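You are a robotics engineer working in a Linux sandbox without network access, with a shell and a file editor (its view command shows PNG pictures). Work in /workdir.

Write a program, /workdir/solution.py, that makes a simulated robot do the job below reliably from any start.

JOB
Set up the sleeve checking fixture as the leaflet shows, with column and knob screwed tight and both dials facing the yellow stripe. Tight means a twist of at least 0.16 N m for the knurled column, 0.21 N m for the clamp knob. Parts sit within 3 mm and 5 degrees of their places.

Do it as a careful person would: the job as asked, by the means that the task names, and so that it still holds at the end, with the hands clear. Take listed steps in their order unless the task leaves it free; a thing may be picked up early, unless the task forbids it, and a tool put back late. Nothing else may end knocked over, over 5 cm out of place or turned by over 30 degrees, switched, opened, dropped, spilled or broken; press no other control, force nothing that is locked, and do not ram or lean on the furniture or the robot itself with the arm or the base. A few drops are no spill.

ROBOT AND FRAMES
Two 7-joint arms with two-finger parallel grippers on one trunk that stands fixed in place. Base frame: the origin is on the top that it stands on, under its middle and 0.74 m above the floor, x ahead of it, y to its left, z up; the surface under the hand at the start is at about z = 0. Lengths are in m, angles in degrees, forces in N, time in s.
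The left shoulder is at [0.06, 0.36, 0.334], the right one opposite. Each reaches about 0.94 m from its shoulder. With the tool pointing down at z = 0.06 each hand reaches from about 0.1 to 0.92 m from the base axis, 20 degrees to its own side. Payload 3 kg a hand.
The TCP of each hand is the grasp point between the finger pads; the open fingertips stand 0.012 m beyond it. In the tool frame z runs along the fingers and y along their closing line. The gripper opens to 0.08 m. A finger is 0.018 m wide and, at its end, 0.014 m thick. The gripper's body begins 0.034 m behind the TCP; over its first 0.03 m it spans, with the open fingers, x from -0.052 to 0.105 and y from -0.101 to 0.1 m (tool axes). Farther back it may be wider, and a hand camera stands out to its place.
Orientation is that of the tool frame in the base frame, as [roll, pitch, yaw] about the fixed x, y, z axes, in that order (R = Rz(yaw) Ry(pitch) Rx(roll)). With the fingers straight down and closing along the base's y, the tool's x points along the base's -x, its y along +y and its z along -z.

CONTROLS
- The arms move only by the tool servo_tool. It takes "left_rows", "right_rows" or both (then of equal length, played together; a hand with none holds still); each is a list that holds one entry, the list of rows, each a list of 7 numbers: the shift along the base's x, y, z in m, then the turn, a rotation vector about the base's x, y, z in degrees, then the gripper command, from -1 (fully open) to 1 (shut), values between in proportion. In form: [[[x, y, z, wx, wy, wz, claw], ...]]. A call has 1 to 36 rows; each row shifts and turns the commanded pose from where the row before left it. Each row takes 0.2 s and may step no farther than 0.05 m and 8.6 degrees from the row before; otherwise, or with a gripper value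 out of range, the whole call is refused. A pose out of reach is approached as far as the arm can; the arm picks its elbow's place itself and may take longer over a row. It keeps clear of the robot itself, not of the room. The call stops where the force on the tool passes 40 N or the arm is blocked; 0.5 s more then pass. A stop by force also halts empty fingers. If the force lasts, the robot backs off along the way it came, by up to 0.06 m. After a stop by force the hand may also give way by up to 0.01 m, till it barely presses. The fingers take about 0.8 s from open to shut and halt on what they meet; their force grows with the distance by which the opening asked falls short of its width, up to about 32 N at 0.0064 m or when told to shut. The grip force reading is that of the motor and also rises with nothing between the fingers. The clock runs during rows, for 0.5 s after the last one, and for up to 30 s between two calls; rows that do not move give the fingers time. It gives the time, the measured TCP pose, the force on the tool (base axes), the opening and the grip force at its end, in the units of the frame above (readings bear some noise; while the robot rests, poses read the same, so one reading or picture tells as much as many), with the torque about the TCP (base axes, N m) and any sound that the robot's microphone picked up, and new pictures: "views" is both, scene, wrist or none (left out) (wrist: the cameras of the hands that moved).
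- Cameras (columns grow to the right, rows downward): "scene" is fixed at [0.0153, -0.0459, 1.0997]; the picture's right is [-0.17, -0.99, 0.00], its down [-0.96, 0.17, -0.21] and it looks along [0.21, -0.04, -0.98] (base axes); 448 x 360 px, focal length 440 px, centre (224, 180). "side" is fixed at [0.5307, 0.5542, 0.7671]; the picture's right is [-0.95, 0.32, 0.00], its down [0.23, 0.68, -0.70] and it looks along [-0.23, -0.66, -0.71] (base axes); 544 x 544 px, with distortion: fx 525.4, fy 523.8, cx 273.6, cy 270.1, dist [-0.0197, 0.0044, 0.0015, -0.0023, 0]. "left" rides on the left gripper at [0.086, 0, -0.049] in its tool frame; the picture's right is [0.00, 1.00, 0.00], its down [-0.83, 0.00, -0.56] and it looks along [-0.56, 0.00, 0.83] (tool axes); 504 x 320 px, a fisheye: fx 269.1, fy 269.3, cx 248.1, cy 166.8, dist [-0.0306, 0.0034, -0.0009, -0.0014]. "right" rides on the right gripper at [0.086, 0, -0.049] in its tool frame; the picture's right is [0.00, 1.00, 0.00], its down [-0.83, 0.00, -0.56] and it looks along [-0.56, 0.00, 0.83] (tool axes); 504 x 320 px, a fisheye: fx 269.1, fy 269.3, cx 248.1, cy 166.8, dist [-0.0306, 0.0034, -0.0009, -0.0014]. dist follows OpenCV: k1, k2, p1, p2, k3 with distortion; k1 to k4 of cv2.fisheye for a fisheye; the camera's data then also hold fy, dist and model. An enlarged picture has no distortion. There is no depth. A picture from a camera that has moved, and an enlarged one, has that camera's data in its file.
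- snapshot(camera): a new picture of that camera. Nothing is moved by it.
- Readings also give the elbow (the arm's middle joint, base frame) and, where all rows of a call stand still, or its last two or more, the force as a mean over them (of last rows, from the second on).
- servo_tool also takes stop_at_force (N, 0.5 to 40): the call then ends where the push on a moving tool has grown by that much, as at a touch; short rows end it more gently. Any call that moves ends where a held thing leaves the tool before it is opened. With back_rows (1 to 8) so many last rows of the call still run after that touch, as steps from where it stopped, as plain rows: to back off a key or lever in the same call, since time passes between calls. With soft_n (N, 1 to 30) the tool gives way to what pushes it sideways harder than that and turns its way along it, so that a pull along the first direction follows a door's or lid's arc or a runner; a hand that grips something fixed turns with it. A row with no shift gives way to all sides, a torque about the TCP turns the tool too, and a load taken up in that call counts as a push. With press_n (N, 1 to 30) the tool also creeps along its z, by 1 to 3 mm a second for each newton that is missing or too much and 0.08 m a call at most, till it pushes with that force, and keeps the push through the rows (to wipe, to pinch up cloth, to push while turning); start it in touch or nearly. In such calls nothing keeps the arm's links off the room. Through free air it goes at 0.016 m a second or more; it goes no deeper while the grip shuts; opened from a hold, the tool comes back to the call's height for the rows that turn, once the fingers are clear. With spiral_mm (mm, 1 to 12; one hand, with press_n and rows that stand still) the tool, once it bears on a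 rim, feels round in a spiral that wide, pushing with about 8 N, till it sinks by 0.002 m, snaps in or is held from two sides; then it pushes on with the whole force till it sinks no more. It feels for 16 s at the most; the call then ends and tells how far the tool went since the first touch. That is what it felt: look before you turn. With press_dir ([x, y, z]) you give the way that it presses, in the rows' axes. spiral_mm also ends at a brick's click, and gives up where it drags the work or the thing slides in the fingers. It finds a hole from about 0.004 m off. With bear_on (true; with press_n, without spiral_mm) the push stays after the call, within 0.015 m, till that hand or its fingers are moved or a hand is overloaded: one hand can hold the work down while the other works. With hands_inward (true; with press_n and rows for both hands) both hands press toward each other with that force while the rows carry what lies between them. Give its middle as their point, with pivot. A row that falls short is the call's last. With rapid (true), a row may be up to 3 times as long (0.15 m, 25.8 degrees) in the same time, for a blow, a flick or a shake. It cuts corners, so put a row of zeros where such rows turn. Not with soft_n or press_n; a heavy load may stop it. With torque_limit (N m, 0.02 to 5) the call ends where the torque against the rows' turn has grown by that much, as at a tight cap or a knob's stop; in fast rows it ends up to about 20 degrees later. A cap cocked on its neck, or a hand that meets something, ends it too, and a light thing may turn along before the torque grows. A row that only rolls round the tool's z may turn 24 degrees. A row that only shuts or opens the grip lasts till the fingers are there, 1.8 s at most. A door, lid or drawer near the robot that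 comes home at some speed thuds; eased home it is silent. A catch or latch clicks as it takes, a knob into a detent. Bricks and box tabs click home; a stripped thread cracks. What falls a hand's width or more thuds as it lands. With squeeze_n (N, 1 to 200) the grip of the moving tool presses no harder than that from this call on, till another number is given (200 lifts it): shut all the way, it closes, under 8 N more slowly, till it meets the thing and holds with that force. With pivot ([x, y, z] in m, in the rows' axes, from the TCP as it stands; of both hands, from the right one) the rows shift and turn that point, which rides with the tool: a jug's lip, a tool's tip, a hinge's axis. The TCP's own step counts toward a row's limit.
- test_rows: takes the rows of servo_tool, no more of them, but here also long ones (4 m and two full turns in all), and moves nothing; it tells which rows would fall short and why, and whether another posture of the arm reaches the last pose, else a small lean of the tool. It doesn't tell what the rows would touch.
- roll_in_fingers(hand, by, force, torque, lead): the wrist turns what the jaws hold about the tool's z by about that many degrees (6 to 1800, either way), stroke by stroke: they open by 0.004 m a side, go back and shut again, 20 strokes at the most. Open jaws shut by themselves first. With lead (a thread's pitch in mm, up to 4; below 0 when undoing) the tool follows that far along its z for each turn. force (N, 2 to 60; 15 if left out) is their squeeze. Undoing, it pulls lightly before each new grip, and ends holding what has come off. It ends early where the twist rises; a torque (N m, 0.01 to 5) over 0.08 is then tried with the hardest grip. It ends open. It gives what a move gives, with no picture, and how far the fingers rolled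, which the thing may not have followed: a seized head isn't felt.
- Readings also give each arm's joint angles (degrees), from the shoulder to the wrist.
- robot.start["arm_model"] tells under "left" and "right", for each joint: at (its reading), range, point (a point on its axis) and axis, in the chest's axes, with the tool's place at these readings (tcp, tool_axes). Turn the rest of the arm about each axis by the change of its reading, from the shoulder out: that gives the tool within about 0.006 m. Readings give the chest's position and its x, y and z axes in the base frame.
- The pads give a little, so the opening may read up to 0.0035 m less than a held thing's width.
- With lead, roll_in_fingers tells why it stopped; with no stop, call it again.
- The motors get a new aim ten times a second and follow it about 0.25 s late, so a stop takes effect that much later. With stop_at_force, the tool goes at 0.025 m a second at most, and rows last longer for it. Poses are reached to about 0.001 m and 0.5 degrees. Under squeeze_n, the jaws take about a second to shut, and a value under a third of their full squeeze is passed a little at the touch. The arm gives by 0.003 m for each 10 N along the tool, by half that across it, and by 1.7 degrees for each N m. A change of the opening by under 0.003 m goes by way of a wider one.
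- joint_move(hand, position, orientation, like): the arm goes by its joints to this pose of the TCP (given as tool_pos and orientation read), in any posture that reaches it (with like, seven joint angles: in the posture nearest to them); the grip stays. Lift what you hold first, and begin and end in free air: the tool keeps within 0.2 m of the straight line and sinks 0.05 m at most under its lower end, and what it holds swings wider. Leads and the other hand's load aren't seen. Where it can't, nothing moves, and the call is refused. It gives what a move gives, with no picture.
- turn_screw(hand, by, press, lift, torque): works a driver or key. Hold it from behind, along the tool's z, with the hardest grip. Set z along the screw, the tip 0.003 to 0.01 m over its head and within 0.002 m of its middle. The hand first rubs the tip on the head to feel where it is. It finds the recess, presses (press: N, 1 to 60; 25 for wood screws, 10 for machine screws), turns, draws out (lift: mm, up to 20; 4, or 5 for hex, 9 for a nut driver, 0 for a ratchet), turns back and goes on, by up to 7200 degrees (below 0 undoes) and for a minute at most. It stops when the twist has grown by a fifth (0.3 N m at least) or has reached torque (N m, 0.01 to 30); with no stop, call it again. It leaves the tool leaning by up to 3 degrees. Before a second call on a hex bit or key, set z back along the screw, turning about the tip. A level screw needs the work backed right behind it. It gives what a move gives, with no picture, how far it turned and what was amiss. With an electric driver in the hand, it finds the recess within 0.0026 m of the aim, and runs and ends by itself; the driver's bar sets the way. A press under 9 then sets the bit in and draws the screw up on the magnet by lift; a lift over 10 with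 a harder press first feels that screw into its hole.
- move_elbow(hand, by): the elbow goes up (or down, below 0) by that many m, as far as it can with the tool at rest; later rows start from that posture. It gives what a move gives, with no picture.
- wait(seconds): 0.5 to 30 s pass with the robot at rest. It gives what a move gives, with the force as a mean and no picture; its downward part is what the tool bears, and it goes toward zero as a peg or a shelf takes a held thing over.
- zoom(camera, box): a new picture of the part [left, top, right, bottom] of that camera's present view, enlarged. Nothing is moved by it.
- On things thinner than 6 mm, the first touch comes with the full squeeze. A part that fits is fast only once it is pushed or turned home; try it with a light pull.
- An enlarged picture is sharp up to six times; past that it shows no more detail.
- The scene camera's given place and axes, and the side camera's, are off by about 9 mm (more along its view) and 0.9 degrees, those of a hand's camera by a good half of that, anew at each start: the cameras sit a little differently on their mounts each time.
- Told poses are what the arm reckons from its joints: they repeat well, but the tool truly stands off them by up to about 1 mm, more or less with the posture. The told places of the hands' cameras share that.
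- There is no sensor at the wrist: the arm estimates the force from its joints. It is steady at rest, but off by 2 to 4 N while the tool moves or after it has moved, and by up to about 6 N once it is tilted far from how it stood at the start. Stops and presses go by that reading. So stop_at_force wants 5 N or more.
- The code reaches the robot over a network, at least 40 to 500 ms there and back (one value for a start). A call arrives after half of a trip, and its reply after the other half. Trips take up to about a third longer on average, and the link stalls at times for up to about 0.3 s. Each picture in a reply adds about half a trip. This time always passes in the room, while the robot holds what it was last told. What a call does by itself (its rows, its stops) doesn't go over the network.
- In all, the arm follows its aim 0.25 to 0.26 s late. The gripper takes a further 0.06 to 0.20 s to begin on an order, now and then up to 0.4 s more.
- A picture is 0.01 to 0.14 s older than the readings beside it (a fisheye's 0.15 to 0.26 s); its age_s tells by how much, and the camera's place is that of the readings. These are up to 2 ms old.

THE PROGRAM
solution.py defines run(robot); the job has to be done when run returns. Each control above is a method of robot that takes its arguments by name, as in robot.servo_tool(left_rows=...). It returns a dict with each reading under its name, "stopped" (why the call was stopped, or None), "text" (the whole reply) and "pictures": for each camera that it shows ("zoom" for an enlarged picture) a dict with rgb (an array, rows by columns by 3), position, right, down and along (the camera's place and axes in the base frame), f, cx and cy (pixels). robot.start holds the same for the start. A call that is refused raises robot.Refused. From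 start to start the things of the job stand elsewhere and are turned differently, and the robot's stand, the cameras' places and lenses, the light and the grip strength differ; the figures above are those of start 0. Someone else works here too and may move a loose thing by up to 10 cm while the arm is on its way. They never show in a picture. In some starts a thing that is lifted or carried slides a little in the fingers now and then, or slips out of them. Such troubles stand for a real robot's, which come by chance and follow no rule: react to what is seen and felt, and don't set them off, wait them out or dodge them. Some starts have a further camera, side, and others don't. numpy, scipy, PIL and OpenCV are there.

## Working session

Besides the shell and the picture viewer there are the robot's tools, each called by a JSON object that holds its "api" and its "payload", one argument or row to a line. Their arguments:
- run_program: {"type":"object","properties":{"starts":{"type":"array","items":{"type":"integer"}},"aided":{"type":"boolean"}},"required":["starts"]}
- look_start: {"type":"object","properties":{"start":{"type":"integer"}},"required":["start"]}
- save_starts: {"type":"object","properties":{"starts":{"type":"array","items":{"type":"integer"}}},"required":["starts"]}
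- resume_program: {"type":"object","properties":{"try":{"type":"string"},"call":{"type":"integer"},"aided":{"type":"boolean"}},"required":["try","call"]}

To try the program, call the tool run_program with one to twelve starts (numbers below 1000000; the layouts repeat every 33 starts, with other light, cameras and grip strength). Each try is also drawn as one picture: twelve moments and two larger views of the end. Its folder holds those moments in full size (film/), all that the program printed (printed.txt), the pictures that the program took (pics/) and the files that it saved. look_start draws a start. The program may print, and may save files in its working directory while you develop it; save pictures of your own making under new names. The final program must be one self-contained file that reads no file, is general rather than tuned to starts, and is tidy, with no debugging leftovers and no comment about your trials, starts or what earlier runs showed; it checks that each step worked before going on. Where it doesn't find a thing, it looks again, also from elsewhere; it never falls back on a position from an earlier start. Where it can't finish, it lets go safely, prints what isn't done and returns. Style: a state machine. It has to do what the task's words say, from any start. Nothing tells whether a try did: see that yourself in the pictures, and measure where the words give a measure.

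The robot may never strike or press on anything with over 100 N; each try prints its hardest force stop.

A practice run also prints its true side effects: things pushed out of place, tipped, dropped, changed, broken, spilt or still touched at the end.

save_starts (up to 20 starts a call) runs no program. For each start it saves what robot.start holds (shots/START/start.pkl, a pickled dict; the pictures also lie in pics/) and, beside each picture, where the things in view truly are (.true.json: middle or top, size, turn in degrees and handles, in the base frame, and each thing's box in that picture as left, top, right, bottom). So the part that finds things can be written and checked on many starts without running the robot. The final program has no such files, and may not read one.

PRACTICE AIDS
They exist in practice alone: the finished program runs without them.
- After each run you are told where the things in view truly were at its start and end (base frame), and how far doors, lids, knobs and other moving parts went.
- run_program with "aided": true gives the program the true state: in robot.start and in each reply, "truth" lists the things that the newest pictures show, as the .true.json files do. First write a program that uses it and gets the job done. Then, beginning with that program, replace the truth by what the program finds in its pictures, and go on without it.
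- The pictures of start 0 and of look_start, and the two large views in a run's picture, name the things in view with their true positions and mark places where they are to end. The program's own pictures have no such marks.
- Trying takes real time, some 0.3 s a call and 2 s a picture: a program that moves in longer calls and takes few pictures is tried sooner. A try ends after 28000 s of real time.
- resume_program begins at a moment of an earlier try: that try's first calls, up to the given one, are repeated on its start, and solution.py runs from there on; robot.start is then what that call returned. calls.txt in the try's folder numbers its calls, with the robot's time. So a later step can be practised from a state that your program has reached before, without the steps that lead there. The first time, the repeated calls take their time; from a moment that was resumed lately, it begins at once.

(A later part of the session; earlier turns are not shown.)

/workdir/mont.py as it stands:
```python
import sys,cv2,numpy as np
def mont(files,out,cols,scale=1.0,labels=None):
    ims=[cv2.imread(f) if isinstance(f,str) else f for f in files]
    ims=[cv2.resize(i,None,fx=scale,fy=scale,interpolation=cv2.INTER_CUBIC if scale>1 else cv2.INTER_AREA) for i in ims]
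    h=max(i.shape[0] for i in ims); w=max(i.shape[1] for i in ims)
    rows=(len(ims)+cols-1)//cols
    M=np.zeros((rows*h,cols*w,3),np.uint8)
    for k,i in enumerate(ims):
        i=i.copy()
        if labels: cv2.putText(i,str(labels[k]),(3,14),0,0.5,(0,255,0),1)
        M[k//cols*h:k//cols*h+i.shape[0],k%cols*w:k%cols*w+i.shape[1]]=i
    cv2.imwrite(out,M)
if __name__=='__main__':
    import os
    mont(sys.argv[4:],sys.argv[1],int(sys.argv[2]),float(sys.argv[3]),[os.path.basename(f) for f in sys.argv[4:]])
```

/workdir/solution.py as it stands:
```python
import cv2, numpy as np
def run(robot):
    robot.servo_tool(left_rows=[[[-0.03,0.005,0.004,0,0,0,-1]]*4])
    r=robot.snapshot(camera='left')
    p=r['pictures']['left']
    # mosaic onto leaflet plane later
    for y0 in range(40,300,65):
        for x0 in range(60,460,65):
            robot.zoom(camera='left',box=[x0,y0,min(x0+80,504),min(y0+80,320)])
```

{"api": "run_program", "payload": {
  "starts": [0]
}}

```text
start 0: the program ran to its end; ended at 7 s after 30 calls; force stops 0; side effects: none; picture: runs/004_start0/film.png
truly, at the start (base frame, m): rest button middle [0.171, -0.06, 0.012], turned -28.0 degrees; rest button middle [0.483, 0.202, 0.012], turned 168.0 degrees; rest button middle [0.565, 0.208, 0.012], turned -107.0 degrees; centring spigot middle [0.187, -0.004, 0.017], turned -80.0 degrees; guide pillar middle [0.308, 0.283, 0.05], turned -97.0 degrees; master sleeve middle [0.067, -0.219, 0.015], turned 56.0 degrees; gauge bridge middle [0.227, -0.458, 0.017], turned -139.0 degrees; thick washer middle [0.453, -0.473, 0.012], turned -103.0 degrees; stem bush middle [0.461, 0.078, 0.01], turned -121.0 degrees; dial gauge middle [0.196, -0.144, 0.009], turned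 12.0 degrees; stem bush middle [0.231, -0.071, 0.01], turned -106.0 degrees; dial gauge middle [0.405, -0.554, 0.009], turned -85.0 degrees; knurled column middle [0.24, -0.213, 0.045], turned -146.0 degrees; clamp knob middle [0.565, -0.294, 0.01], turned -63.0 degrees; fixture leaflet middle [0.611, -0.036, 0.133], turned -90.0 degrees; gauge parts board middle [0.345, -0.375, 0.024], turned -90.0 degrees
truly, at the end (base frame, m): rest button middle [0.171, -0.06, 0.012], turned -28.0 degrees; rest button middle [0.483, 0.202, 0.012], turned 168.0 degrees; rest button middle [0.565, 0.208, 0.012], turned -107.0 degrees; centring spigot middle [0.187, -0.004, 0.017], turned -80.0 degrees; guide pillar middle [0.308, 0.283, 0.05], turned -97.0 degrees; master sleeve middle [0.067, -0.219, 0.015], turned 56.0 degrees; gauge bridge middle [0.227, -0.458, 0.017], turned -139.0 degrees; thick washer middle [0.453, -0.473, 0.012], turned -103.0 degrees; stem bush middle [0.461, 0.078, 0.01], turned -121.0 degrees; dial gauge middle [0.196, -0.144, 0.009], turned 12.0 degrees; stem bush middle [0.231, -0.071, 0.01], turned -106.0 degrees; dial gauge middle [0.405, -0.554, 0.009], turned -85.0 degrees; knurled column middle [0.24, -0.213, 0.045], turned -146.0 degrees; clamp knob middle [0.565, -0.294, 0.01], turned -63.0 degrees; fixture leaflet middle [0.611, -0.036, 0.133], turned -90.0 degrees; gauge parts board middle [0.345, -0.375, 0.024], turned -90.0 degrees
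```

```bash
cd /workdir; python3 - <<'E'
import cv2,json,glob,numpy as np
# leaflet plane guess: from (0.515,z=0) to (0.707,z=0.265)
o=np.array([0.668,0.18,0.265]); b=np.array([0.515,0.18,0.0])
v=(b-o); L=np.linalg.norm(v); v/=L; u=np.array([0,-1,0.])
S=4500
W,H=int(0.44*S),int((L+0.02)*S)
uu,vv=np.meshgrid(np.arange(W)/S,np.arange(H)/S-0.01)
P=o+uu[...,None]*u+vv[...,None]*v
out=np.zeros((H,W,3),np.float32);wt=np.zeros((H,W),np.float32)
for f in sorted(glob.glob('runs/004_start0/pics/*zoom.png')):
    c=json.load(open(f[:-3]+'json')); im=cv2.imread(f)
    d=P-np.array(c['position'])
    z=d@np.array(c['along']); x=(d@np.array(c['right'])/z*c['f']+c['cx']).astype(np.float32); y=(d@np.array(c['down'])/z*c['f']+c['cy']).astype(np.float32)
    w=np.clip(np.minimum(np.minimum(x,im.shape[1]-1-x),np.minimum(y,im.shape[0]-1-y)),0,None)**3
    out+=cv2.remap(im,x,y,cv2.INTER_LINEAR)*w[...,None]; wt+=w
out/=wt[...,None]+1e-9
cv2.imwrite('tmp/leaf.png',np.clip(out*1.5,0,255))
E
```

```text
[ WARN:0@4.824] global loadsave.cpp:1063 imwrite_ Unsupported depth image for selected encoder is fallbacked to CV_8U.
```

View /workdir/tmp/leaf.png

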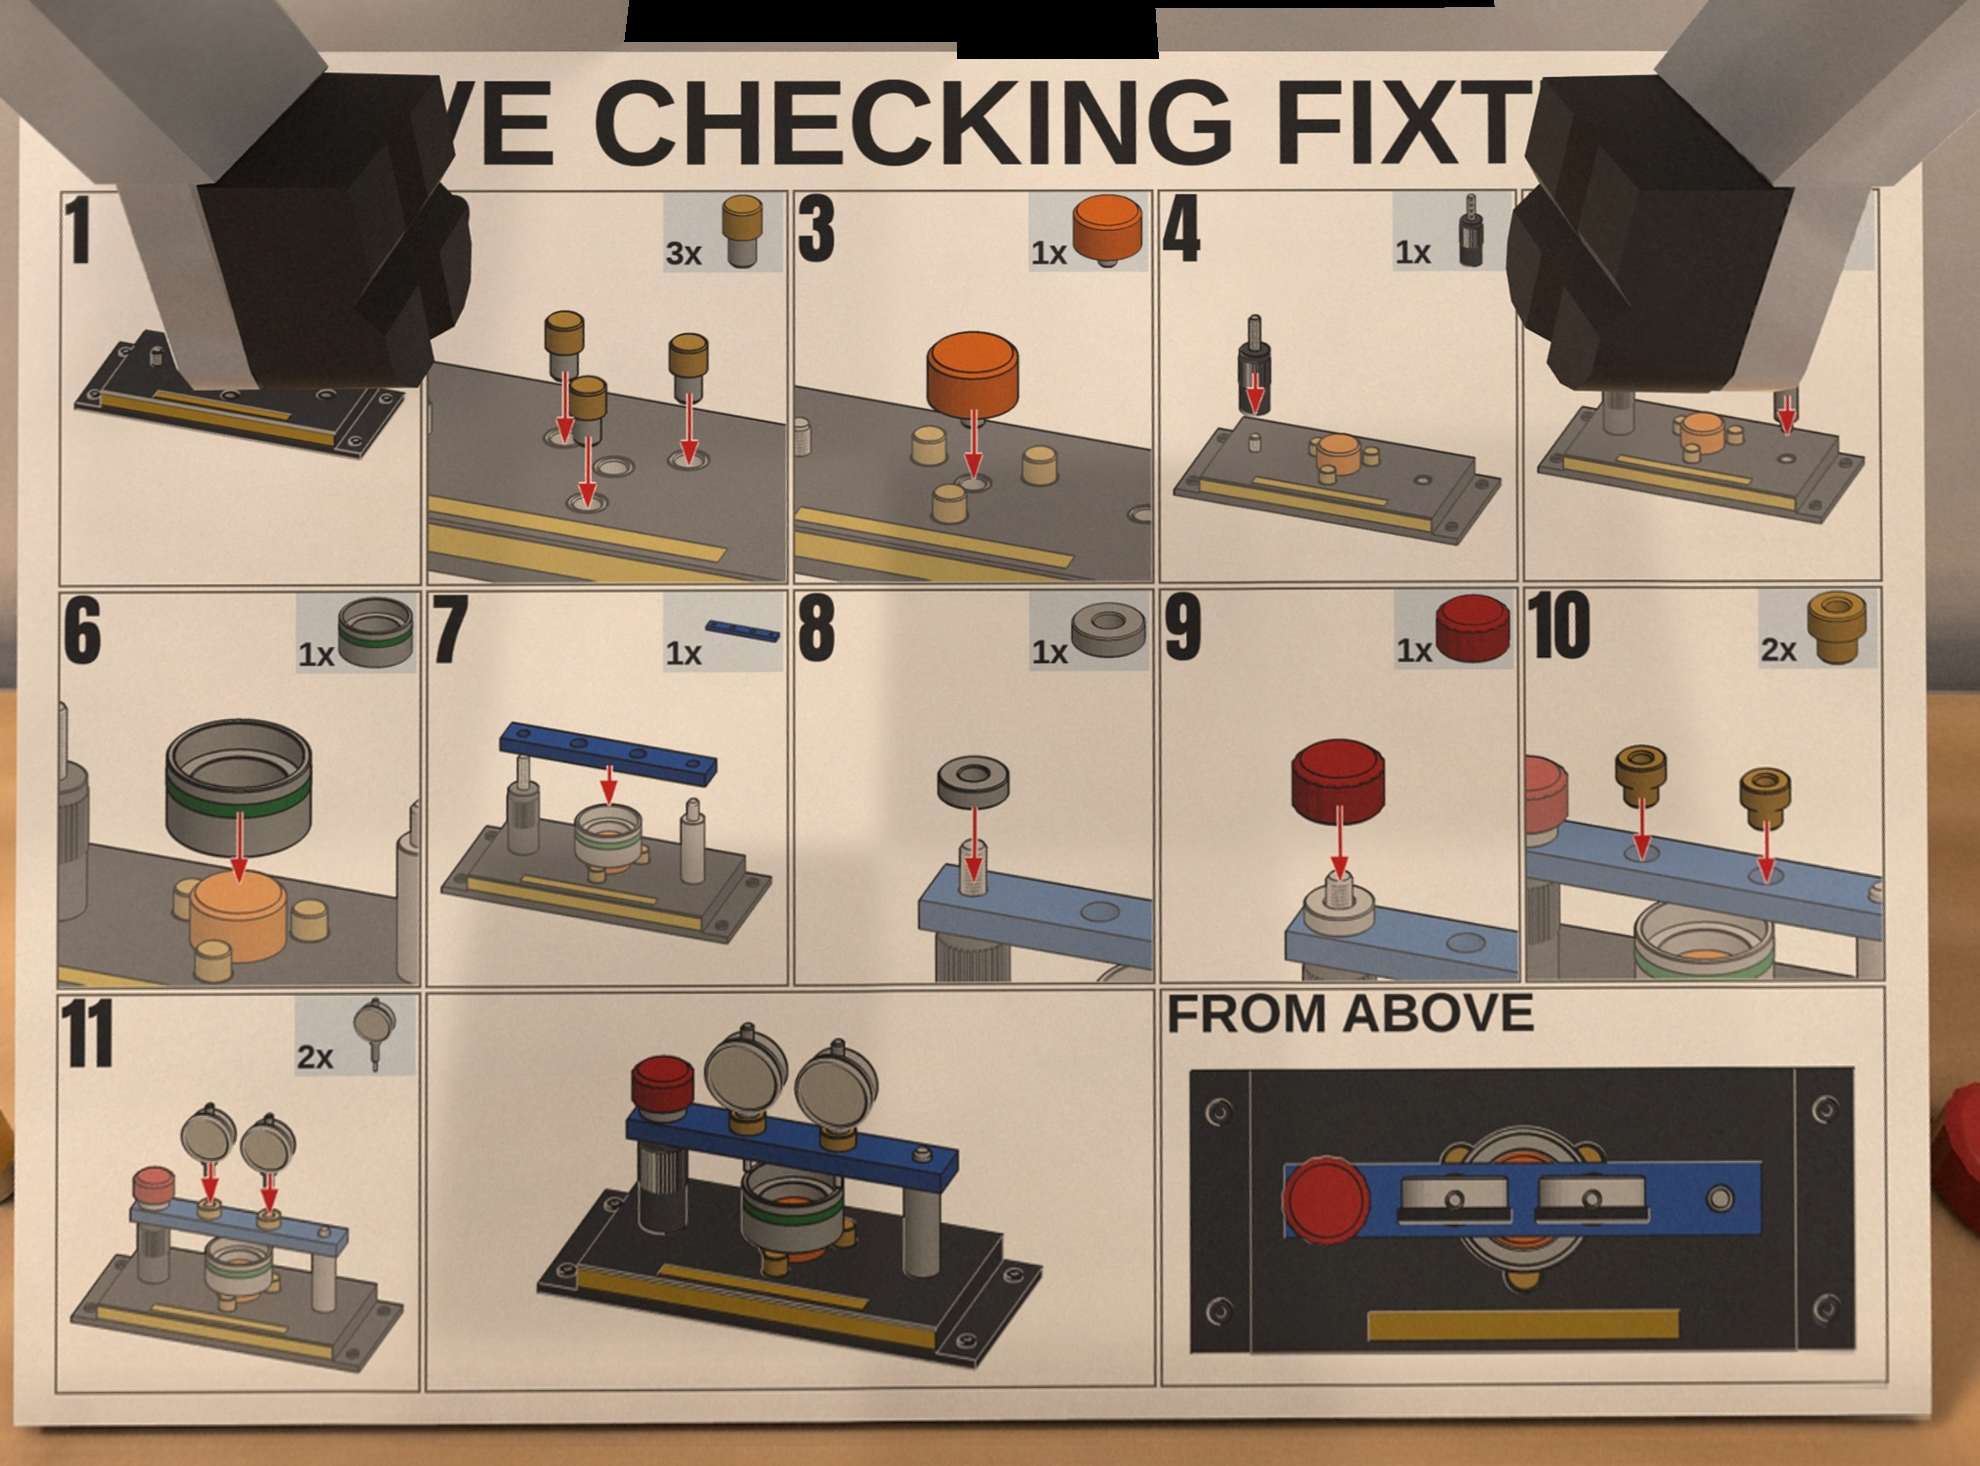

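```bash
cd /workdir
cat > devlib.py <<'E'
import cv2, numpy as np, time, pickle
from scipy.spatial.transform import Rotation as Rot
def rot(v): return Rot.from_rotvec(np.radians(v)).as_matrix()
DOWN=np.diag([-1.,1,-1])
def ori(yaw=0,pitch=0,roll=0): return rot([0,0,yaw])@rot([0,pitch,0])@rot([roll,0,0])@DOWN
class Dev:
    def __init__(s,robot):
        s.robot=robot; s.r=dict(robot.start); s.claw={'left':-1,'right':-1}
    def pose(s,h): return np.array(s.r[h+'_tool_pos']),Rot.from_euler('xyz',s.r[h+'_orientation'],degrees=True).as_matrix()
    def call(s,name,**k):
        r=getattr(s.robot,name)(**k); s.r.update(r); return r
    def rows(s,h,p,R,step=0.04,turn=8.0):
        p0,R0=s.pose(h)
        d=np.array(p)-p0; w=np.degrees(Rot.from_matrix(R@R0.T).as_rotvec())
        n=int(max(1,np.ceil(np.linalg.norm(d)/step),np.ceil(np.linalg.norm(w)/turn)))
        return [[*map(float,d/n),*map(float,w/n),s.claw[h]]]*n
    def go(s,h,p,R=None,step=0.04,turn=8.0,**k):
        if R is None: R=s.pose(h)[1]
        rows=s.rows(h,p,R,step,turn)
        for i in range(0,len(rows),36):
            r=s.call('servo_tool',**{h+'_rows':[rows[i:i+36]]},**k)
        q,Q=s.pose(h)
        print('go',h,np.round(p,4),'err mm',np.round((q-p)*1e3,1),'deg %.2f'%np.degrees(Rot.from_matrix(Q@R.T).magnitude()),r['stopped'],'F',r.get(h+'_wrist_force'))
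        return r
    def grip(s,h,w,**k):
        s.claw[h]=float(np.clip(1-2*w/0.08,-1,1))
        r=s.call('servo_tool',**{h+'_rows':[[[0,0,0,0,0,0,s.claw[h]]]]},**k)
        print('grip',h,w,r[h+'_finger_gap'],r[h+'_gripper_force'],r['stopped'])
        return r
E
cat > exp.py <<'E'
def run(robot):
    d=Dev(robot); t=time.time()
    r=d.go('left',[0.35,0.15,0.30],ori(0)); print(r['text']); print(time.time()-t)
    r=d.go('right',[0.35,-0.15,0.30],ori(0)); print(time.time()-t)
    # right looks at the left hand along +y
    R=rot([0,0,90])@rot([0,-56,0])@DOWN
    print(robot.test_rows(right_rows=[d.rows('right',[0.33,-0.17,0.28],R)])['text'])
    r=d.go('right',[0.33,-0.17,0.28],R,views='both'); print(time.time()-t)
    robot.zoom(camera='right',box=[170,60,330,220]); print(time.time()-t)
    d.go('left',[0.35,0.15,0.30],ori(-90))
    robot.zoom(camera='right',box=[170,60,330,220])
    d.go('left',[0.35,0.15,0.30],ori(0))
    d.go('right',[0.33,-0.05,0.28],R)
    d.grip('left',0.0)
    robot.zoom(camera='right',box=[170,60,330,220])
    d.go('left',[0.35,0.15,0.30],ori(-90))
    d.grip('left',0.03)
    robot.zoom(camera='right',box=[170,60,330,220])
    print(time.time()-t)
E
cat devlib.py exp.py > solution.py
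```

```text
(no output)
```

{"api": "run_program", "payload": {
  "starts": [0]
}}

```text
start 0: the program ran to its end; ended at 22 s after 14 calls; force stops 0; side effects: none; picture: runs/005_start0/film.png
truly, at the start (base frame, m): rest button middle [0.171, -0.06, 0.012], turned -28.0 degrees; rest button middle [0.483, 0.202, 0.012], turned 168.0 degrees; rest button middle [0.565, 0.208, 0.012], turned -107.0 degrees; centring spigot middle [0.187, -0.004, 0.017], turned -80.0 degrees; guide pillar middle [0.308, 0.283, 0.05], turned -97.0 degrees; master sleeve middle [0.067, -0.219, 0.015], turned 56.0 degrees; gauge bridge middle [0.227, -0.458, 0.017], turned -139.0 degrees; thick washer middle [0.453, -0.473, 0.012], turned -103.0 degrees; stem bush middle [0.461, 0.078, 0.01], turned -121.0 degrees; dial gauge middle [0.196, -0.144, 0.009], turned 12.0 degrees; stem bush middle [0.231, -0.071, 0.01], turned -106.0 degrees; dial gauge middle [0.405, -0.554, 0.009], turned -85.0 degrees; knurled column middle [0.24, -0.213, 0.045], turned -146.0 degrees; clamp knob middle [0.565, -0.294, 0.01], turned -63.0 degrees; fixture leaflet middle [0.611, -0.036, 0.133], turned -90.0 degrees; gauge parts board middle [0.345, -0.375, 0.024], turned -90.0 degrees
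truly, at the end (base frame, m): rest button middle [0.171, -0.06, 0.012], turned -28.0 degrees; rest button middle [0.483, 0.202, 0.012], turned 168.0 degrees; rest button middle [0.565, 0.208, 0.012], turned -107.0 degrees; centring spigot middle [0.187, -0.004, 0.017], turned -80.0 degrees; guide pillar middle [0.308, 0.283, 0.05], turned -97.0 degrees; master sleeve middle [0.067, -0.219, 0.015], turned 56.0 degrees; gauge bridge middle [0.227, -0.458, 0.017], turned -139.0 degrees; thick washer middle [0.453, -0.473, 0.012], turned -103.0 degrees; stem bush middle [0.461, 0.078, 0.01], turned -121.0 degrees; dial gauge middle [0.196, -0.144, 0.009], turned 12.0 degrees; stem bush middle [0.231, -0.071, 0.01], turned -106.0 degrees; dial gauge middle [0.405, -0.554, 0.009], turned -85.0 degrees; knurled column middle [0.24, -0.213, 0.045], turned -146.0 degrees; clamp knob middle [0.565, -0.294, 0.01], turned -63.0 degrees; pin block middle [0.297, 0.234, 0.01], turned -97.0 degrees; fixture leaflet middle [0.611, -0.036, 0.133], turned -90.0 degrees
go left [0.35 0.15 0.3 ] err mm [-0.8  0.2  0.3] deg 0.17 None F [0.3, -0.3, -0.2]
time_s: 2.4
left_tool_pos: [0.3492, 0.1502, 0.3003]
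left_orientation: [-179.9, 0.1, -179.9]
left_wrist_force: [0.3, -0.3, -0.2]
left_wrist_torque: [-0.08, 0.04, 0.05]
left_finger_gap: 0.08
left_gripper_force: 0.0
left_joint angles: [32.5, -32.2, 3.4, 154.9, 2.2, 57.2, 34.3]
left_elbow: [-0.0259, 0.4088, 0.6449]
right_tool_pos: [0.3597, -0.417, 0.3083]
right_orientation: [-180.0, 0.0, -179.9]
right_wrist_force: [0.9, 3.2, -0.9]
right_wrist_torque: [-0.39, 0.05, 0.37]
right_finger_gap: 0.08
right_gripper_force: 0.0
right_joint angles: [4.4, -45.7, -14.7, 161.3, -11.6, 63.9, -0.9]
right_elbow: [-0.108, -0.3939, 0.6121]
left joints allow a turn about the tool's z of: [300.0, -130.0]
chest position: [0.0, -0.0, 0.334]
chest axes: [[1.0, 0.0002, 0.0], [-0.0002, 1.0, 0.0], [0.0, 0.0, 1.0]]
0.5569930076599121
go right [ 0.35 -0.15  0.3 ] err mm [-0.3 -0.8  0.1] deg 0.20 None F [-0.1, 0.6, 0.3]
1.035496711730957
every row is in reach
go right [ 0.33 -0.17  0.28] err mm [-0.3 -0.3  1. ] deg 0.35 None F [1.1, 1.4, -2.5]
3.0969669818878174
4.360142946243286
go left [0.35 0.15 0.3 ] err mm [-0.5  0.2 -0.1] deg 0.32 None F [-0.7, -1.5, -0.2]
go left [0.35 0.15 0.3 ] err mm [-0.2  0.5 -0.1] deg 0.36 None F [0.2, -0.4, 0.4]
go right [ 0.33 -0.05  0.28] err mm [-0.2  0.3 -0.5] deg 0.53 None F [-0.2, 0.0, -3.3]
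grip left 0.0 0.0 25.0 None
go left [0.35 0.15 0.3 ] err mm [-0.3  0.4  0.3] deg 0.24 None F [0.2, -1.1, -0.5]
grip left 0.03 0.0301 0.1 None
9.21522068977356
```

```bash
cd /workdir; ls runs/005_start0/pics | grep png; python3 mont.py tmp/a.png 3 1.0 runs/005_start0/pics/*zoom.png runs/005_start0/pics/00[1-9]_s*.png
```

```text
000_left.png
000_right.png
000_scene.png
000_side.png
004_right.png
004_scene.png
005_zoom.png
007_zoom.png
012_zoom.png
016_zoom.png
```

View /workdir/tmp/a.png

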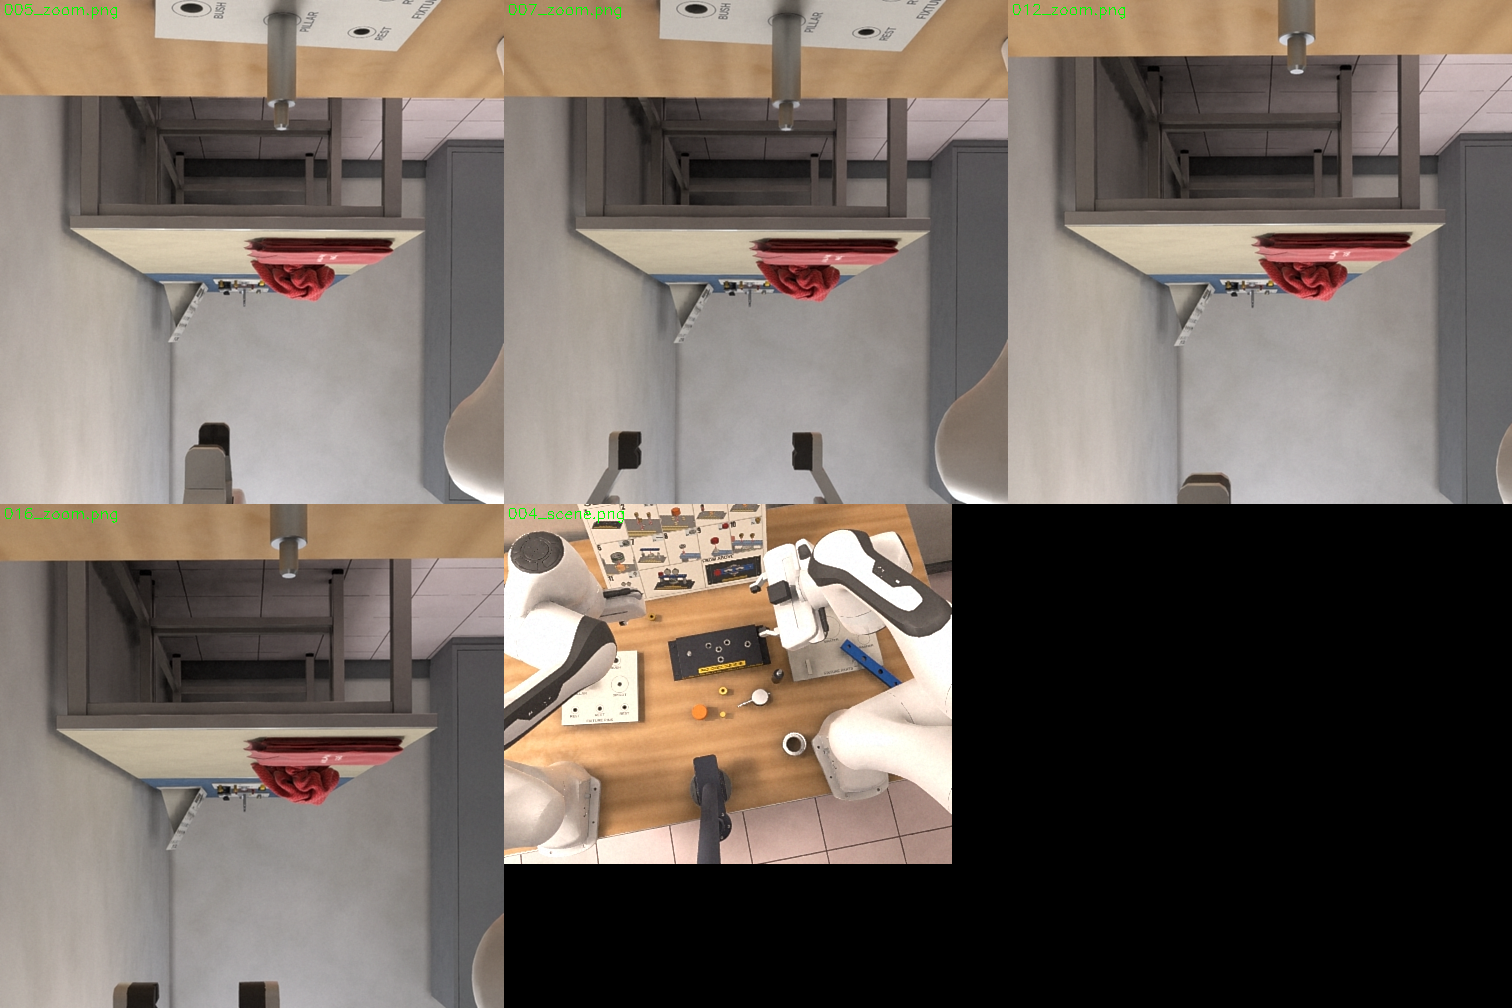

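```bash
cd /workdir; cat >> devlib.py <<'E'
CAM_P=np.array([0.086,0,-0.049]); CAM_R=np.array([[0,1,0],[-0.8264,0,-0.5631],[-0.5631,0,0.8264]]).T
def proj(c,P):
    d=np.atleast_2d(P)-np.array(c['position'])
    x,y,z=d@np.array(c['right']),d@np.array(c['down']),d@np.array(c['along'])
    if c.get('model')=='fisheye':
        r=np.hypot(x,y)+1e-12; th=np.arctan2(r,z); k=c['dist']
        td=th*(1+k[0]*th**2+k[1]*th**4+k[2]*th**6+k[3]*th**8)
        return np.c_[c['f']*td*x/r+c['cx'],c['fy']*td*y/r+c['cy']]
    return np.c_[c['f']*x/z+c['cx'],c['f']*y/z+c['cy']]
def wristcam(d,h):
    p,R=d.pose(h); c=dict(d.robot.start['pictures'][h]); M=R@CAM_R
    c.update(position=p+R@CAM_P,right=M[:,0],down=M[:,1],along=M[:,2]); return c
def zoomat(d,h,P,rad):
    c=wristcam(d,h); u=proj(c,P)[0]; r=max(42,rad*c['f']/np.linalg.norm(P-c['position']))
    box=[int(max(0,u[0]-r)),int(max(0,u[1]-r)),int(min(504,u[0]+r)),int(min(320,u[1]+r))]
    return d.robot.zoom(camera=h,box=box)['pictures']['zoom']
def lookpose(P,dist,yaw,elev):
    # camera axis pointing at P, heading yaw, elev deg below horizontal
    R=rot([0,0,yaw])@rot([0,elev-55.73,0])@DOWN
    a=R@CAM_R[:,2]
    return np.array(P)-dist*a-R@CAM_P,R
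E
cat > exp.py <<'E'
def run(robot):
    d=Dev(robot); t=time.time()
    H=np.array([0.35,0.15,0.27])
    r=d.go('left',H,ori(0))
    r=d.go('right',[0.35,-0.15,0.30],ori(0))
    d.go('right',*lookpose(H+[0,0,0.04],0.3,90,0))
    zoomat(d,'right',H+[0,0,0.06],0.12)
    d.go('left',H,ori(-90))
    zoomat(d,'right',H+[0,0,0.06],0.12)
    d.grip('left',0.02)
    d.go('right',*lookpose(H+[0,0,0.0],0.2,90,0))
    zoomat(d,'right',H+[0,0,0.015],0.03)
    d.grip('left',0.08)
    d.go('left',H,ori(-35))
    zoomat(d,'right',H+ori(-35)@[0,0.04,0],0.03)
    d.go('left',H,ori(0))
    d.go('right',*lookpose(H+[0,0,0.04],0.22,90,0))
    zoomat(d,'right',H+[0,0,0.03],0.06)
    d.go('left',[0.35,0.36,0.3],ori(0))
    B=np.array([0.33,-0.075,0.022])
    d.go('right',[0.33,-0.1,0.3],ori(0))
    d.go('right',*lookpose(B,0.25,0,85))
    zoomat(d,'right',B,0.13)
    print(time.time()-t)
E
cat devlib.py exp.py > solution.py
```

```text
(no output)
```

{"api": "run_program", "payload": {
  "starts": [0]
}}

```text
start 0: the program ran to its end; ended at 27 s after 19 calls; force stops 0; side effects: none; picture: runs/006_start0/film.png
truly, at the start (base frame, m): rest button middle [0.171, -0.06, 0.012], turned -28.0 degrees; rest button middle [0.483, 0.202, 0.012], turned 168.0 degrees; rest button middle [0.565, 0.208, 0.012], turned -107.0 degrees; centring spigot middle [0.187, -0.004, 0.017], turned -80.0 degrees; guide pillar middle [0.308, 0.283, 0.05], turned -97.0 degrees; master sleeve middle [0.067, -0.219, 0.015], turned 56.0 degrees; gauge bridge middle [0.227, -0.458, 0.017], turned -139.0 degrees; thick washer middle [0.453, -0.473, 0.012], turned -103.0 degrees; stem bush middle [0.461, 0.078, 0.01], turned -121.0 degrees; dial gauge middle [0.196, -0.144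, 0.009], turned 12.0 degrees; stem bush middle [0.231, -0.071, 0.01], turned -106.0 degrees; dial gauge middle [0.405, -0.554, 0.009], turned -85.0 degrees; knurled column middle [0.24, -0.213, 0.045], turned -146.0 degrees; clamp knob middle [0.565, -0.294, 0.01], turned -63.0 degrees; fixture leaflet middle [0.611, -0.036, 0.133], turned -90.0 degrees; gauge parts board middle [0.345, -0.375, 0.024], turned -90.0 degrees
truly, at the end (base frame, m): rest button middle [0.171, -0.06, 0.012], turned -28.0 degrees; rest button middle [0.483, 0.202, 0.012], turned 168.0 degrees; rest button middle [0.565, 0.208, 0.012], turned -107.0 degrees; centring spigot middle [0.187, -0.004, 0.017], turned -80.0 degrees; guide pillar middle [0.308, 0.283, 0.05], turned -97.0 degrees; master sleeve middle [0.067, -0.219, 0.015], turned 56.0 degrees; gauge bridge middle [0.227, -0.458, 0.017], turned -139.0 degrees; thick washer middle [0.453, -0.473, 0.012], turned -103.0 degrees; stem bush middle [0.461, 0.078, 0.01], turned -121.0 degrees; dial gauge middle [0.196, -0.144, 0.009], turned 12.0 degrees; stem bush middle [0.231, -0.071, 0.01], turned -106.0 degrees; dial gauge middle [0.405, -0.554, 0.009], turned -85.0 degrees; knurled column middle [0.24, -0.213, 0.045], turned -146.0 degrees; clamp knob middle [0.565, -0.294, 0.01], turned -63.0 degrees; fixture leaflet middle [0.611, -0.036, 0.133], turned -90.0 degrees; pin block middle [0.297, 0.234, 0.01], turned -97.0 degrees
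go left [0.35 0.15 0.27] err mm [-0.5  0.4 -0.6] deg 0.17 None F [0.2, -0.4, -0.1]
go right [ 0.35 -0.15  0.3 ] err mm [-0.3 -0.8 -0.2] deg 0.20 None F [0.0, 0.5, 0.2]
go right [ 0.35   -0.0611  0.3535] err mm [-0.2  0.2 -0.6] deg 0.30 None F [0.4, 2.7, -2.7]
go left [0.35 0.15 0.27] err mm [-0.2 -0.1 -0.6] deg 0.41 None F [-0.3, -1.3, -0.2]
grip left 0.02 0.0205 0.0 None
go right [0.35   0.0389 0.3135] err mm [-0.1 -0.   0.3] deg 0.24 None F [0.4, 0.5, -0.9]
grip left 0.08 0.08 0.1 None
go left [0.35 0.15 0.27] err mm [ 0.3 -0.1  0.2] deg 0.41 None F [0.9, -1.0, -0.1]
go left [0.35 0.15 0.27] err mm [-0.6  0.2 -0.1] deg 0.22 None F [0.8, -1.4, -1.0]
go right [0.35   0.0189 0.3535] err mm [-0.6  0.4 -0.2] deg 0.42 None F [-0.1, 2.6, -2.9]
go left [0.35 0.36 0.3 ] err mm [-0.4  0.3  0.4] deg 0.22 None F [-0.1, -0.3, 0.4]
go right [ 0.33 -0.1   0.3 ] err mm [ 1.  -0.5  0.3] deg 0.55 None F [1.6, 1.1, -0.6]
go right [ 0.3593 -0.075   0.1863] err mm [-0.6 -0.1 -0.9] deg 0.52 None F [1.3, 2.0, 1.1]
11.111372709274292
```

```bash
cd /workdir; python3 mont.py tmp/a.png 3 1.2 runs/006_start0/pics/*zoom.png; for f in runs/006_start0/pics/*zoom.json; do cat $f; echo; done
```

```text
{"position": [0.3496, -0.1503, 0.3095], "right": [-1.0, -0.0056, 0.0023], "down": [0.0023, -0.0003, 1.0], "along": [-0.0056, 1.0, 0.0003], "f": 541.8, "cx": 256.1, "cy": 205.4, "age_s": 0.183}
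{"position": [0.3494, -0.1501, 0.3096], "right": [-1.0, -0.0033, 0.003], "down": [0.003, 0.0007, 1.0], "along": [-0.0033, 1.0, -0.0007], "f": 541.8, "cx": 256.1, "cy": 205.4, "age_s": 0.181}
{"position": [0.3492, -0.0506, 0.2708], "right": [-1.0, 0.0008, -0.0027], "down": [-0.0026, 0.0033, 1.0], "along": [0.0008, 1.0, -0.0033], "f": 1569.2, "cx": 252.2, "cy": 135.7, "age_s": 0.162}
{"position": [0.3492, -0.0506, 0.2708], "right": [-1.0, 0.0018, -0.0029], "down": [-0.0029, 0.0027, 1.0], "along": [0.0018, 1.0, -0.0027], "f": 1564.4, "cx": 409.8, "cy": 256.9, "age_s": 0.165}
{"position": [0.3498, -0.0705, 0.3105], "right": [-1.0, -0.0059, -0.0044], "down": [-0.0044, 0.005, 1.0], "along": [-0.0059, 1.0, -0.005], "f": 864.1, "cx": 257.6, "cy": 294.3, "age_s": 0.179}
{"position": [0.3071, -0.0763, 0.2705], "right": [-0.0077, 1.0, 0.0006], "down": [0.9962, 0.0076, 0.0861], "along": [0.0861, 0.0013, -0.9962], "f": 382.7, "cx": 252.0, "cy": 250.2, "age_s": 0.173}
```

View /workdir/tmp/a.png

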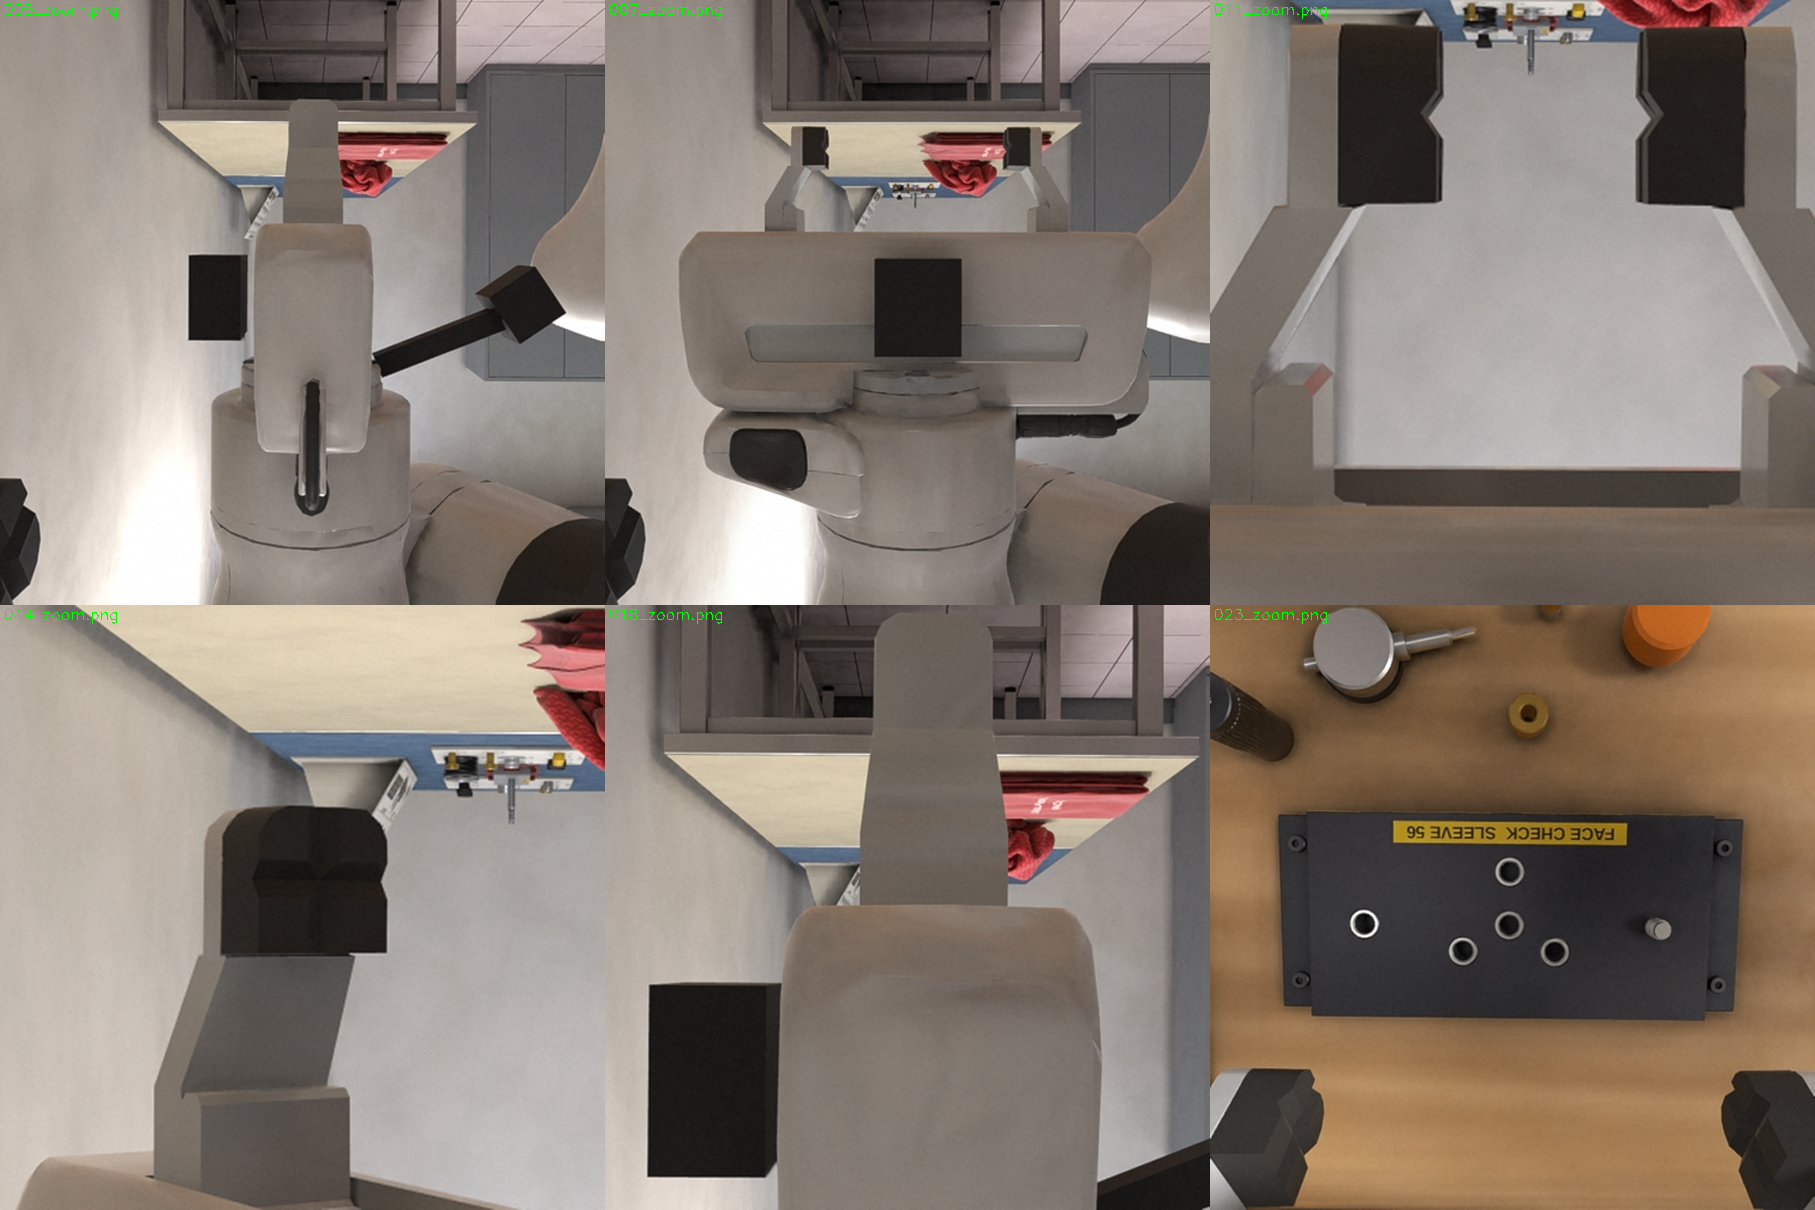

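```bash
cd /workdir
cat > exp.py <<'E'
def run(robot):
    d=Dev(robot); t=time.time()
    d.go('left',[0.35,0.36,0.3],ori(0))
    B=np.array([0.339,-0.078,0.022])
    for h in ['right','left']:
        for dist,yaw,el in [(0.25,0,85),(0.2,50,60),(0.2,-50,60),(0.2,0,50),(0.2,90,75),(0.2,-90,75),(0.3,0,65)]:
            d.go(h,*lookpose(B,dist,yaw,el))
            zoomat(d,h,B,0.09)
        if h=='right':
          for P,rad,yaw,el,dist in [([0.171,-0.06,0.012],0.02,160,55,0.15),([0.187,-0.004,0.017],0.03,150,45,0.2),([0.231,-0.071,0.01],0.02,150,50,0.15),([0.196,-0.144,0.009],0.055,12,88,0.2),([0.24,-0.213,0.045],0.055,90,35,0.25)]:
            p,R=lookpose(P,dist,yaw,el); q,Q=d.pose(h); 
            d.go(h,[q[0],q[1],0.25],Q); d.go(h,[p[0],p[1],0.25],rot([0,0,90])@DOWN); d.go(h,p,R)
            zoomat(d,h,np.array(P),rad)
          d.go(h,[0.35,-0.36,0.3],ori(0))
    print(time.time()-t)
E
cat devlib.py exp.py > solution.py
```

```text
(no output)
```

{"api": "run_program", "payload": {
  "starts": [0]
}}

```text
start 0: the program ran to its end; ended at 84 s after 50 calls; force stops 0; side effects: none; picture: runs/007_start0/film.png
truly, at the start (base frame, m): rest button middle [0.171, -0.06, 0.012], turned -28.0 degrees; rest button middle [0.483, 0.202, 0.012], turned 168.0 degrees; rest button middle [0.565, 0.208, 0.012], turned -107.0 degrees; centring spigot middle [0.187, -0.004, 0.017], turned -80.0 degrees; guide pillar middle [0.308, 0.283, 0.05], turned -97.0 degrees; master sleeve middle [0.067, -0.219, 0.015], turned 56.0 degrees; gauge bridge middle [0.227, -0.458, 0.017], turned -139.0 degrees; thick washer middle [0.453, -0.473, 0.012], turned -103.0 degrees; stem bush middle [0.461, 0.078, 0.01], turned -121.0 degrees; dial gauge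 middle [0.196, -0.144, 0.009], turned 12.0 degrees; stem bush middle [0.231, -0.071, 0.01], turned -106.0 degrees; dial gauge middle [0.405, -0.554, 0.009], turned -85.0 degrees; knurled column middle [0.24, -0.213, 0.045], turned -146.0 degrees; clamp knob middle [0.565, -0.294, 0.01], turned -63.0 degrees; fixture leaflet middle [0.611, -0.036, 0.133], turned -90.0 degrees; gauge parts board middle [0.345, -0.375, 0.024], turned -90.0 degrees
truly, at the end (base frame, m): rest button middle [0.171, -0.06, 0.012], turned -28.0 degrees; rest button middle [0.483, 0.202, 0.012], turned 168.0 degrees; rest button middle [0.565, 0.208, 0.012], turned -107.0 degrees; centring spigot middle [0.187, -0.004, 0.017], turned -80.0 degrees; guide pillar middle [0.308, 0.283, 0.05], turned -97.0 degrees; master sleeve middle [0.067, -0.219, 0.015], turned 56.0 degrees; gauge bridge middle [0.227, -0.458, 0.017], turned -139.0 degrees; thick washer middle [0.453, -0.473, 0.012], turned -103.0 degrees; stem bush middle [0.461, 0.078, 0.01], turned -121.0 degrees; dial gauge middle [0.196, -0.144, 0.009], turned 12.0 degrees; stem bush middle [0.231, -0.071, 0.01], turned -106.0 degrees; dial gauge middle [0.405, -0.554, 0.009], turned -85.0 degrees; knurled column middle [0.24, -0.213, 0.045], turned -146.0 degrees; clamp knob middle [0.565, -0.294, 0.01], turned -63.0 degrees; gauge parts board middle [0.345, -0.375, 0.024], turned -90.0 degrees; fixture leaflet middle [0.611, -0.036, 0.133], turned -90.0 degrees

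go right [ 0.3009 -0.078   0.135 ] err mm [ 0.4  0.7 -0. ] deg 0.56 None F [-0.8, 4.5, -1.2]
go right [ 0.339  -0.0648  0.1406] err mm [ 0.2 -0.8  1. ] deg 0.25 None F [-0.8, 2.6, -0.2]
go right [ 0.339  -0.0912  0.1406] err mm [-0.2  0.6  0.8] deg 0.45 None F [-0.2, 2.8, -0.3]
go right [ 0.2892 -0.078   0.2317] err mm [ 32.   -7.5 -59.4] deg 60.18 None F [0.6, 3.5, -2.1]
go right [ 0.3212 -0.0855  0.25  ] err mm [-0.9 -0.6  0.3] deg 0.10 None F [1.6, 3.1, -4.3]
go right [ 0.1705 -0.0598  0.25  ] err mm [145.  -23.6   0.5] deg 146.39 None F [1.1, 2.7, 0.0]
go right [ 0.1705 -0.0598  0.087 ] err mm [ 1.8 -0.2  1.5] deg 1.20 None F [-0.9, 1.6, -0.2]
go right [ 0.1723 -0.06    0.25  ] err mm [-0.4 -0.8  0.2] deg 0.36 None F [0.3, 0.7, -1.8]
go right [ 0.2284 -0.0279  0.25  ] err mm [0.7 1.  0. ] deg 0.30 None F [-1.1, 0.2, -0.2]
go right [ 0.2284 -0.0279  0.1263] err mm [ 0.  -0.3 -0.7] deg 0.58 None F [-0.4, 1.3, 1.5]
go right [ 0.2284 -0.0282  0.25  ] err mm [ 0.1 -0.4  0.7] deg 0.44 None F [-1.0, 1.9, -2.9]
go right [ 0.2362 -0.074   0.25  ] err mm [ 0.   0.1 -0.4] deg 0.46 None F [0.4, 2.5, 0.5]
go right [ 0.2362 -0.074   0.0847] err mm [0.1 0.3 0.4] deg 0.38 None F [1.7, 3.5, 1.1]
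go right [ 0.2363 -0.0737  0.25  ] err mm [ 0.1 -0.4  0.2] deg 0.51 None F [-0.9, 3.8, -1.7]
go right [ 0.2347 -0.1358  0.25  ] err mm [-0.6  0.4  0.2] deg 0.36 None F [-0.3, 3.2, -2.9]
go right [ 0.2347 -0.1358  0.1215] err mm [ 1.   0.6 -0.6] deg 0.27 None F [-0.8, 2.0, 0.7]
go right [ 0.2357 -0.1352  0.25  ] err mm [ 0.1 -0.5  0.2] deg 0.32 None F [1.1, 2.0, -1.4]
go right [ 0.24 -0.32  0.25] err mm [-1.2 46.7  0.2] deg 21.68 None F [-1.6, 2.3, -1.0]
go right [ 0.24  -0.32   0.173] err mm [-1.2 46.9 77.2] deg 34.55 None F [-0.4, 1.6, -0.7]
go right [ 0.35 -0.36  0.3 ] err mm [ 0.2 -0.4 -0.4] deg 0.22 None F [0.2, 2.2, -2.0]
go left [ 0.3683 -0.078   0.1863] err mm [-0.5  0.3  0. ] deg 0.36 None F [0.3, -1.0, -1.6]
go left [ 0.3275 -0.0917  0.1399] err mm [-0.7  0.6 -0. ] deg 0.52 None F [0.7, -0.4, -0.2]
go left [ 0.3275 -0.0643  0.1399] err mm [ 0.8  0.4 -0. ] deg 0.53 None F [-0.5, -1.2, 0.0]
go left [ 0.3009 -0.078   0.135 ] err mm [ 0.5  0.5 -0.6] deg 0.55 None F [0.9, -0.3, -0.3]
go left [ 0.339  -0.0648  0.1406] err mm [-0.8  0.1  0.3] deg 0.16 None F [0.4, -0.7, -1.1]
go left [ 0.339  -0.0912  0.1406] err mm [-1.  -1.4  0.3] deg 0.43 None F [0.0, -0.7, -0.6]
go left [ 0.2892 -0.078   0.2317] err mm [-0.1  0.1  0.1] deg 0.50 None F [0.6, -1.3, -0.5]
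36.74280762672424
```

```bash
cd /workdir; ls runs/007_start0/pics/*zoom.png; python3 mont.py tmp/a.png 4 0.9 $(ls runs/007_start0/pics/*zoom.png | head -12)
```

```text
runs/007_start0/pics/004_zoom.png
runs/007_start0/pics/006_zoom.png
runs/007_start0/pics/009_zoom.png
runs/007_start0/pics/011_zoom.png
runs/007_start0/pics/014_zoom.png
runs/007_start0/pics/017_zoom.png
runs/007_start0/pics/019_zoom.png
runs/007_start0/pics/024_zoom.png
runs/007_start0/pics/029_zoom.png
runs/007_start0/pics/034_zoom.png
runs/007_start0/pics/039_zoom.png
runs/007_start0/pics/043_zoom.png
runs/007_start0/pics/048_zoom.png
runs/007_start0/pics/050_zoom.png
runs/007_start0/pics/053_zoom.png
runs/007_start0/pics/055_zoom.png
runs/007_start0/pics/058_zoom.png
runs/007_start0/pics/061_zoom.png
runs/007_start0/pics/063_zoom.png
```

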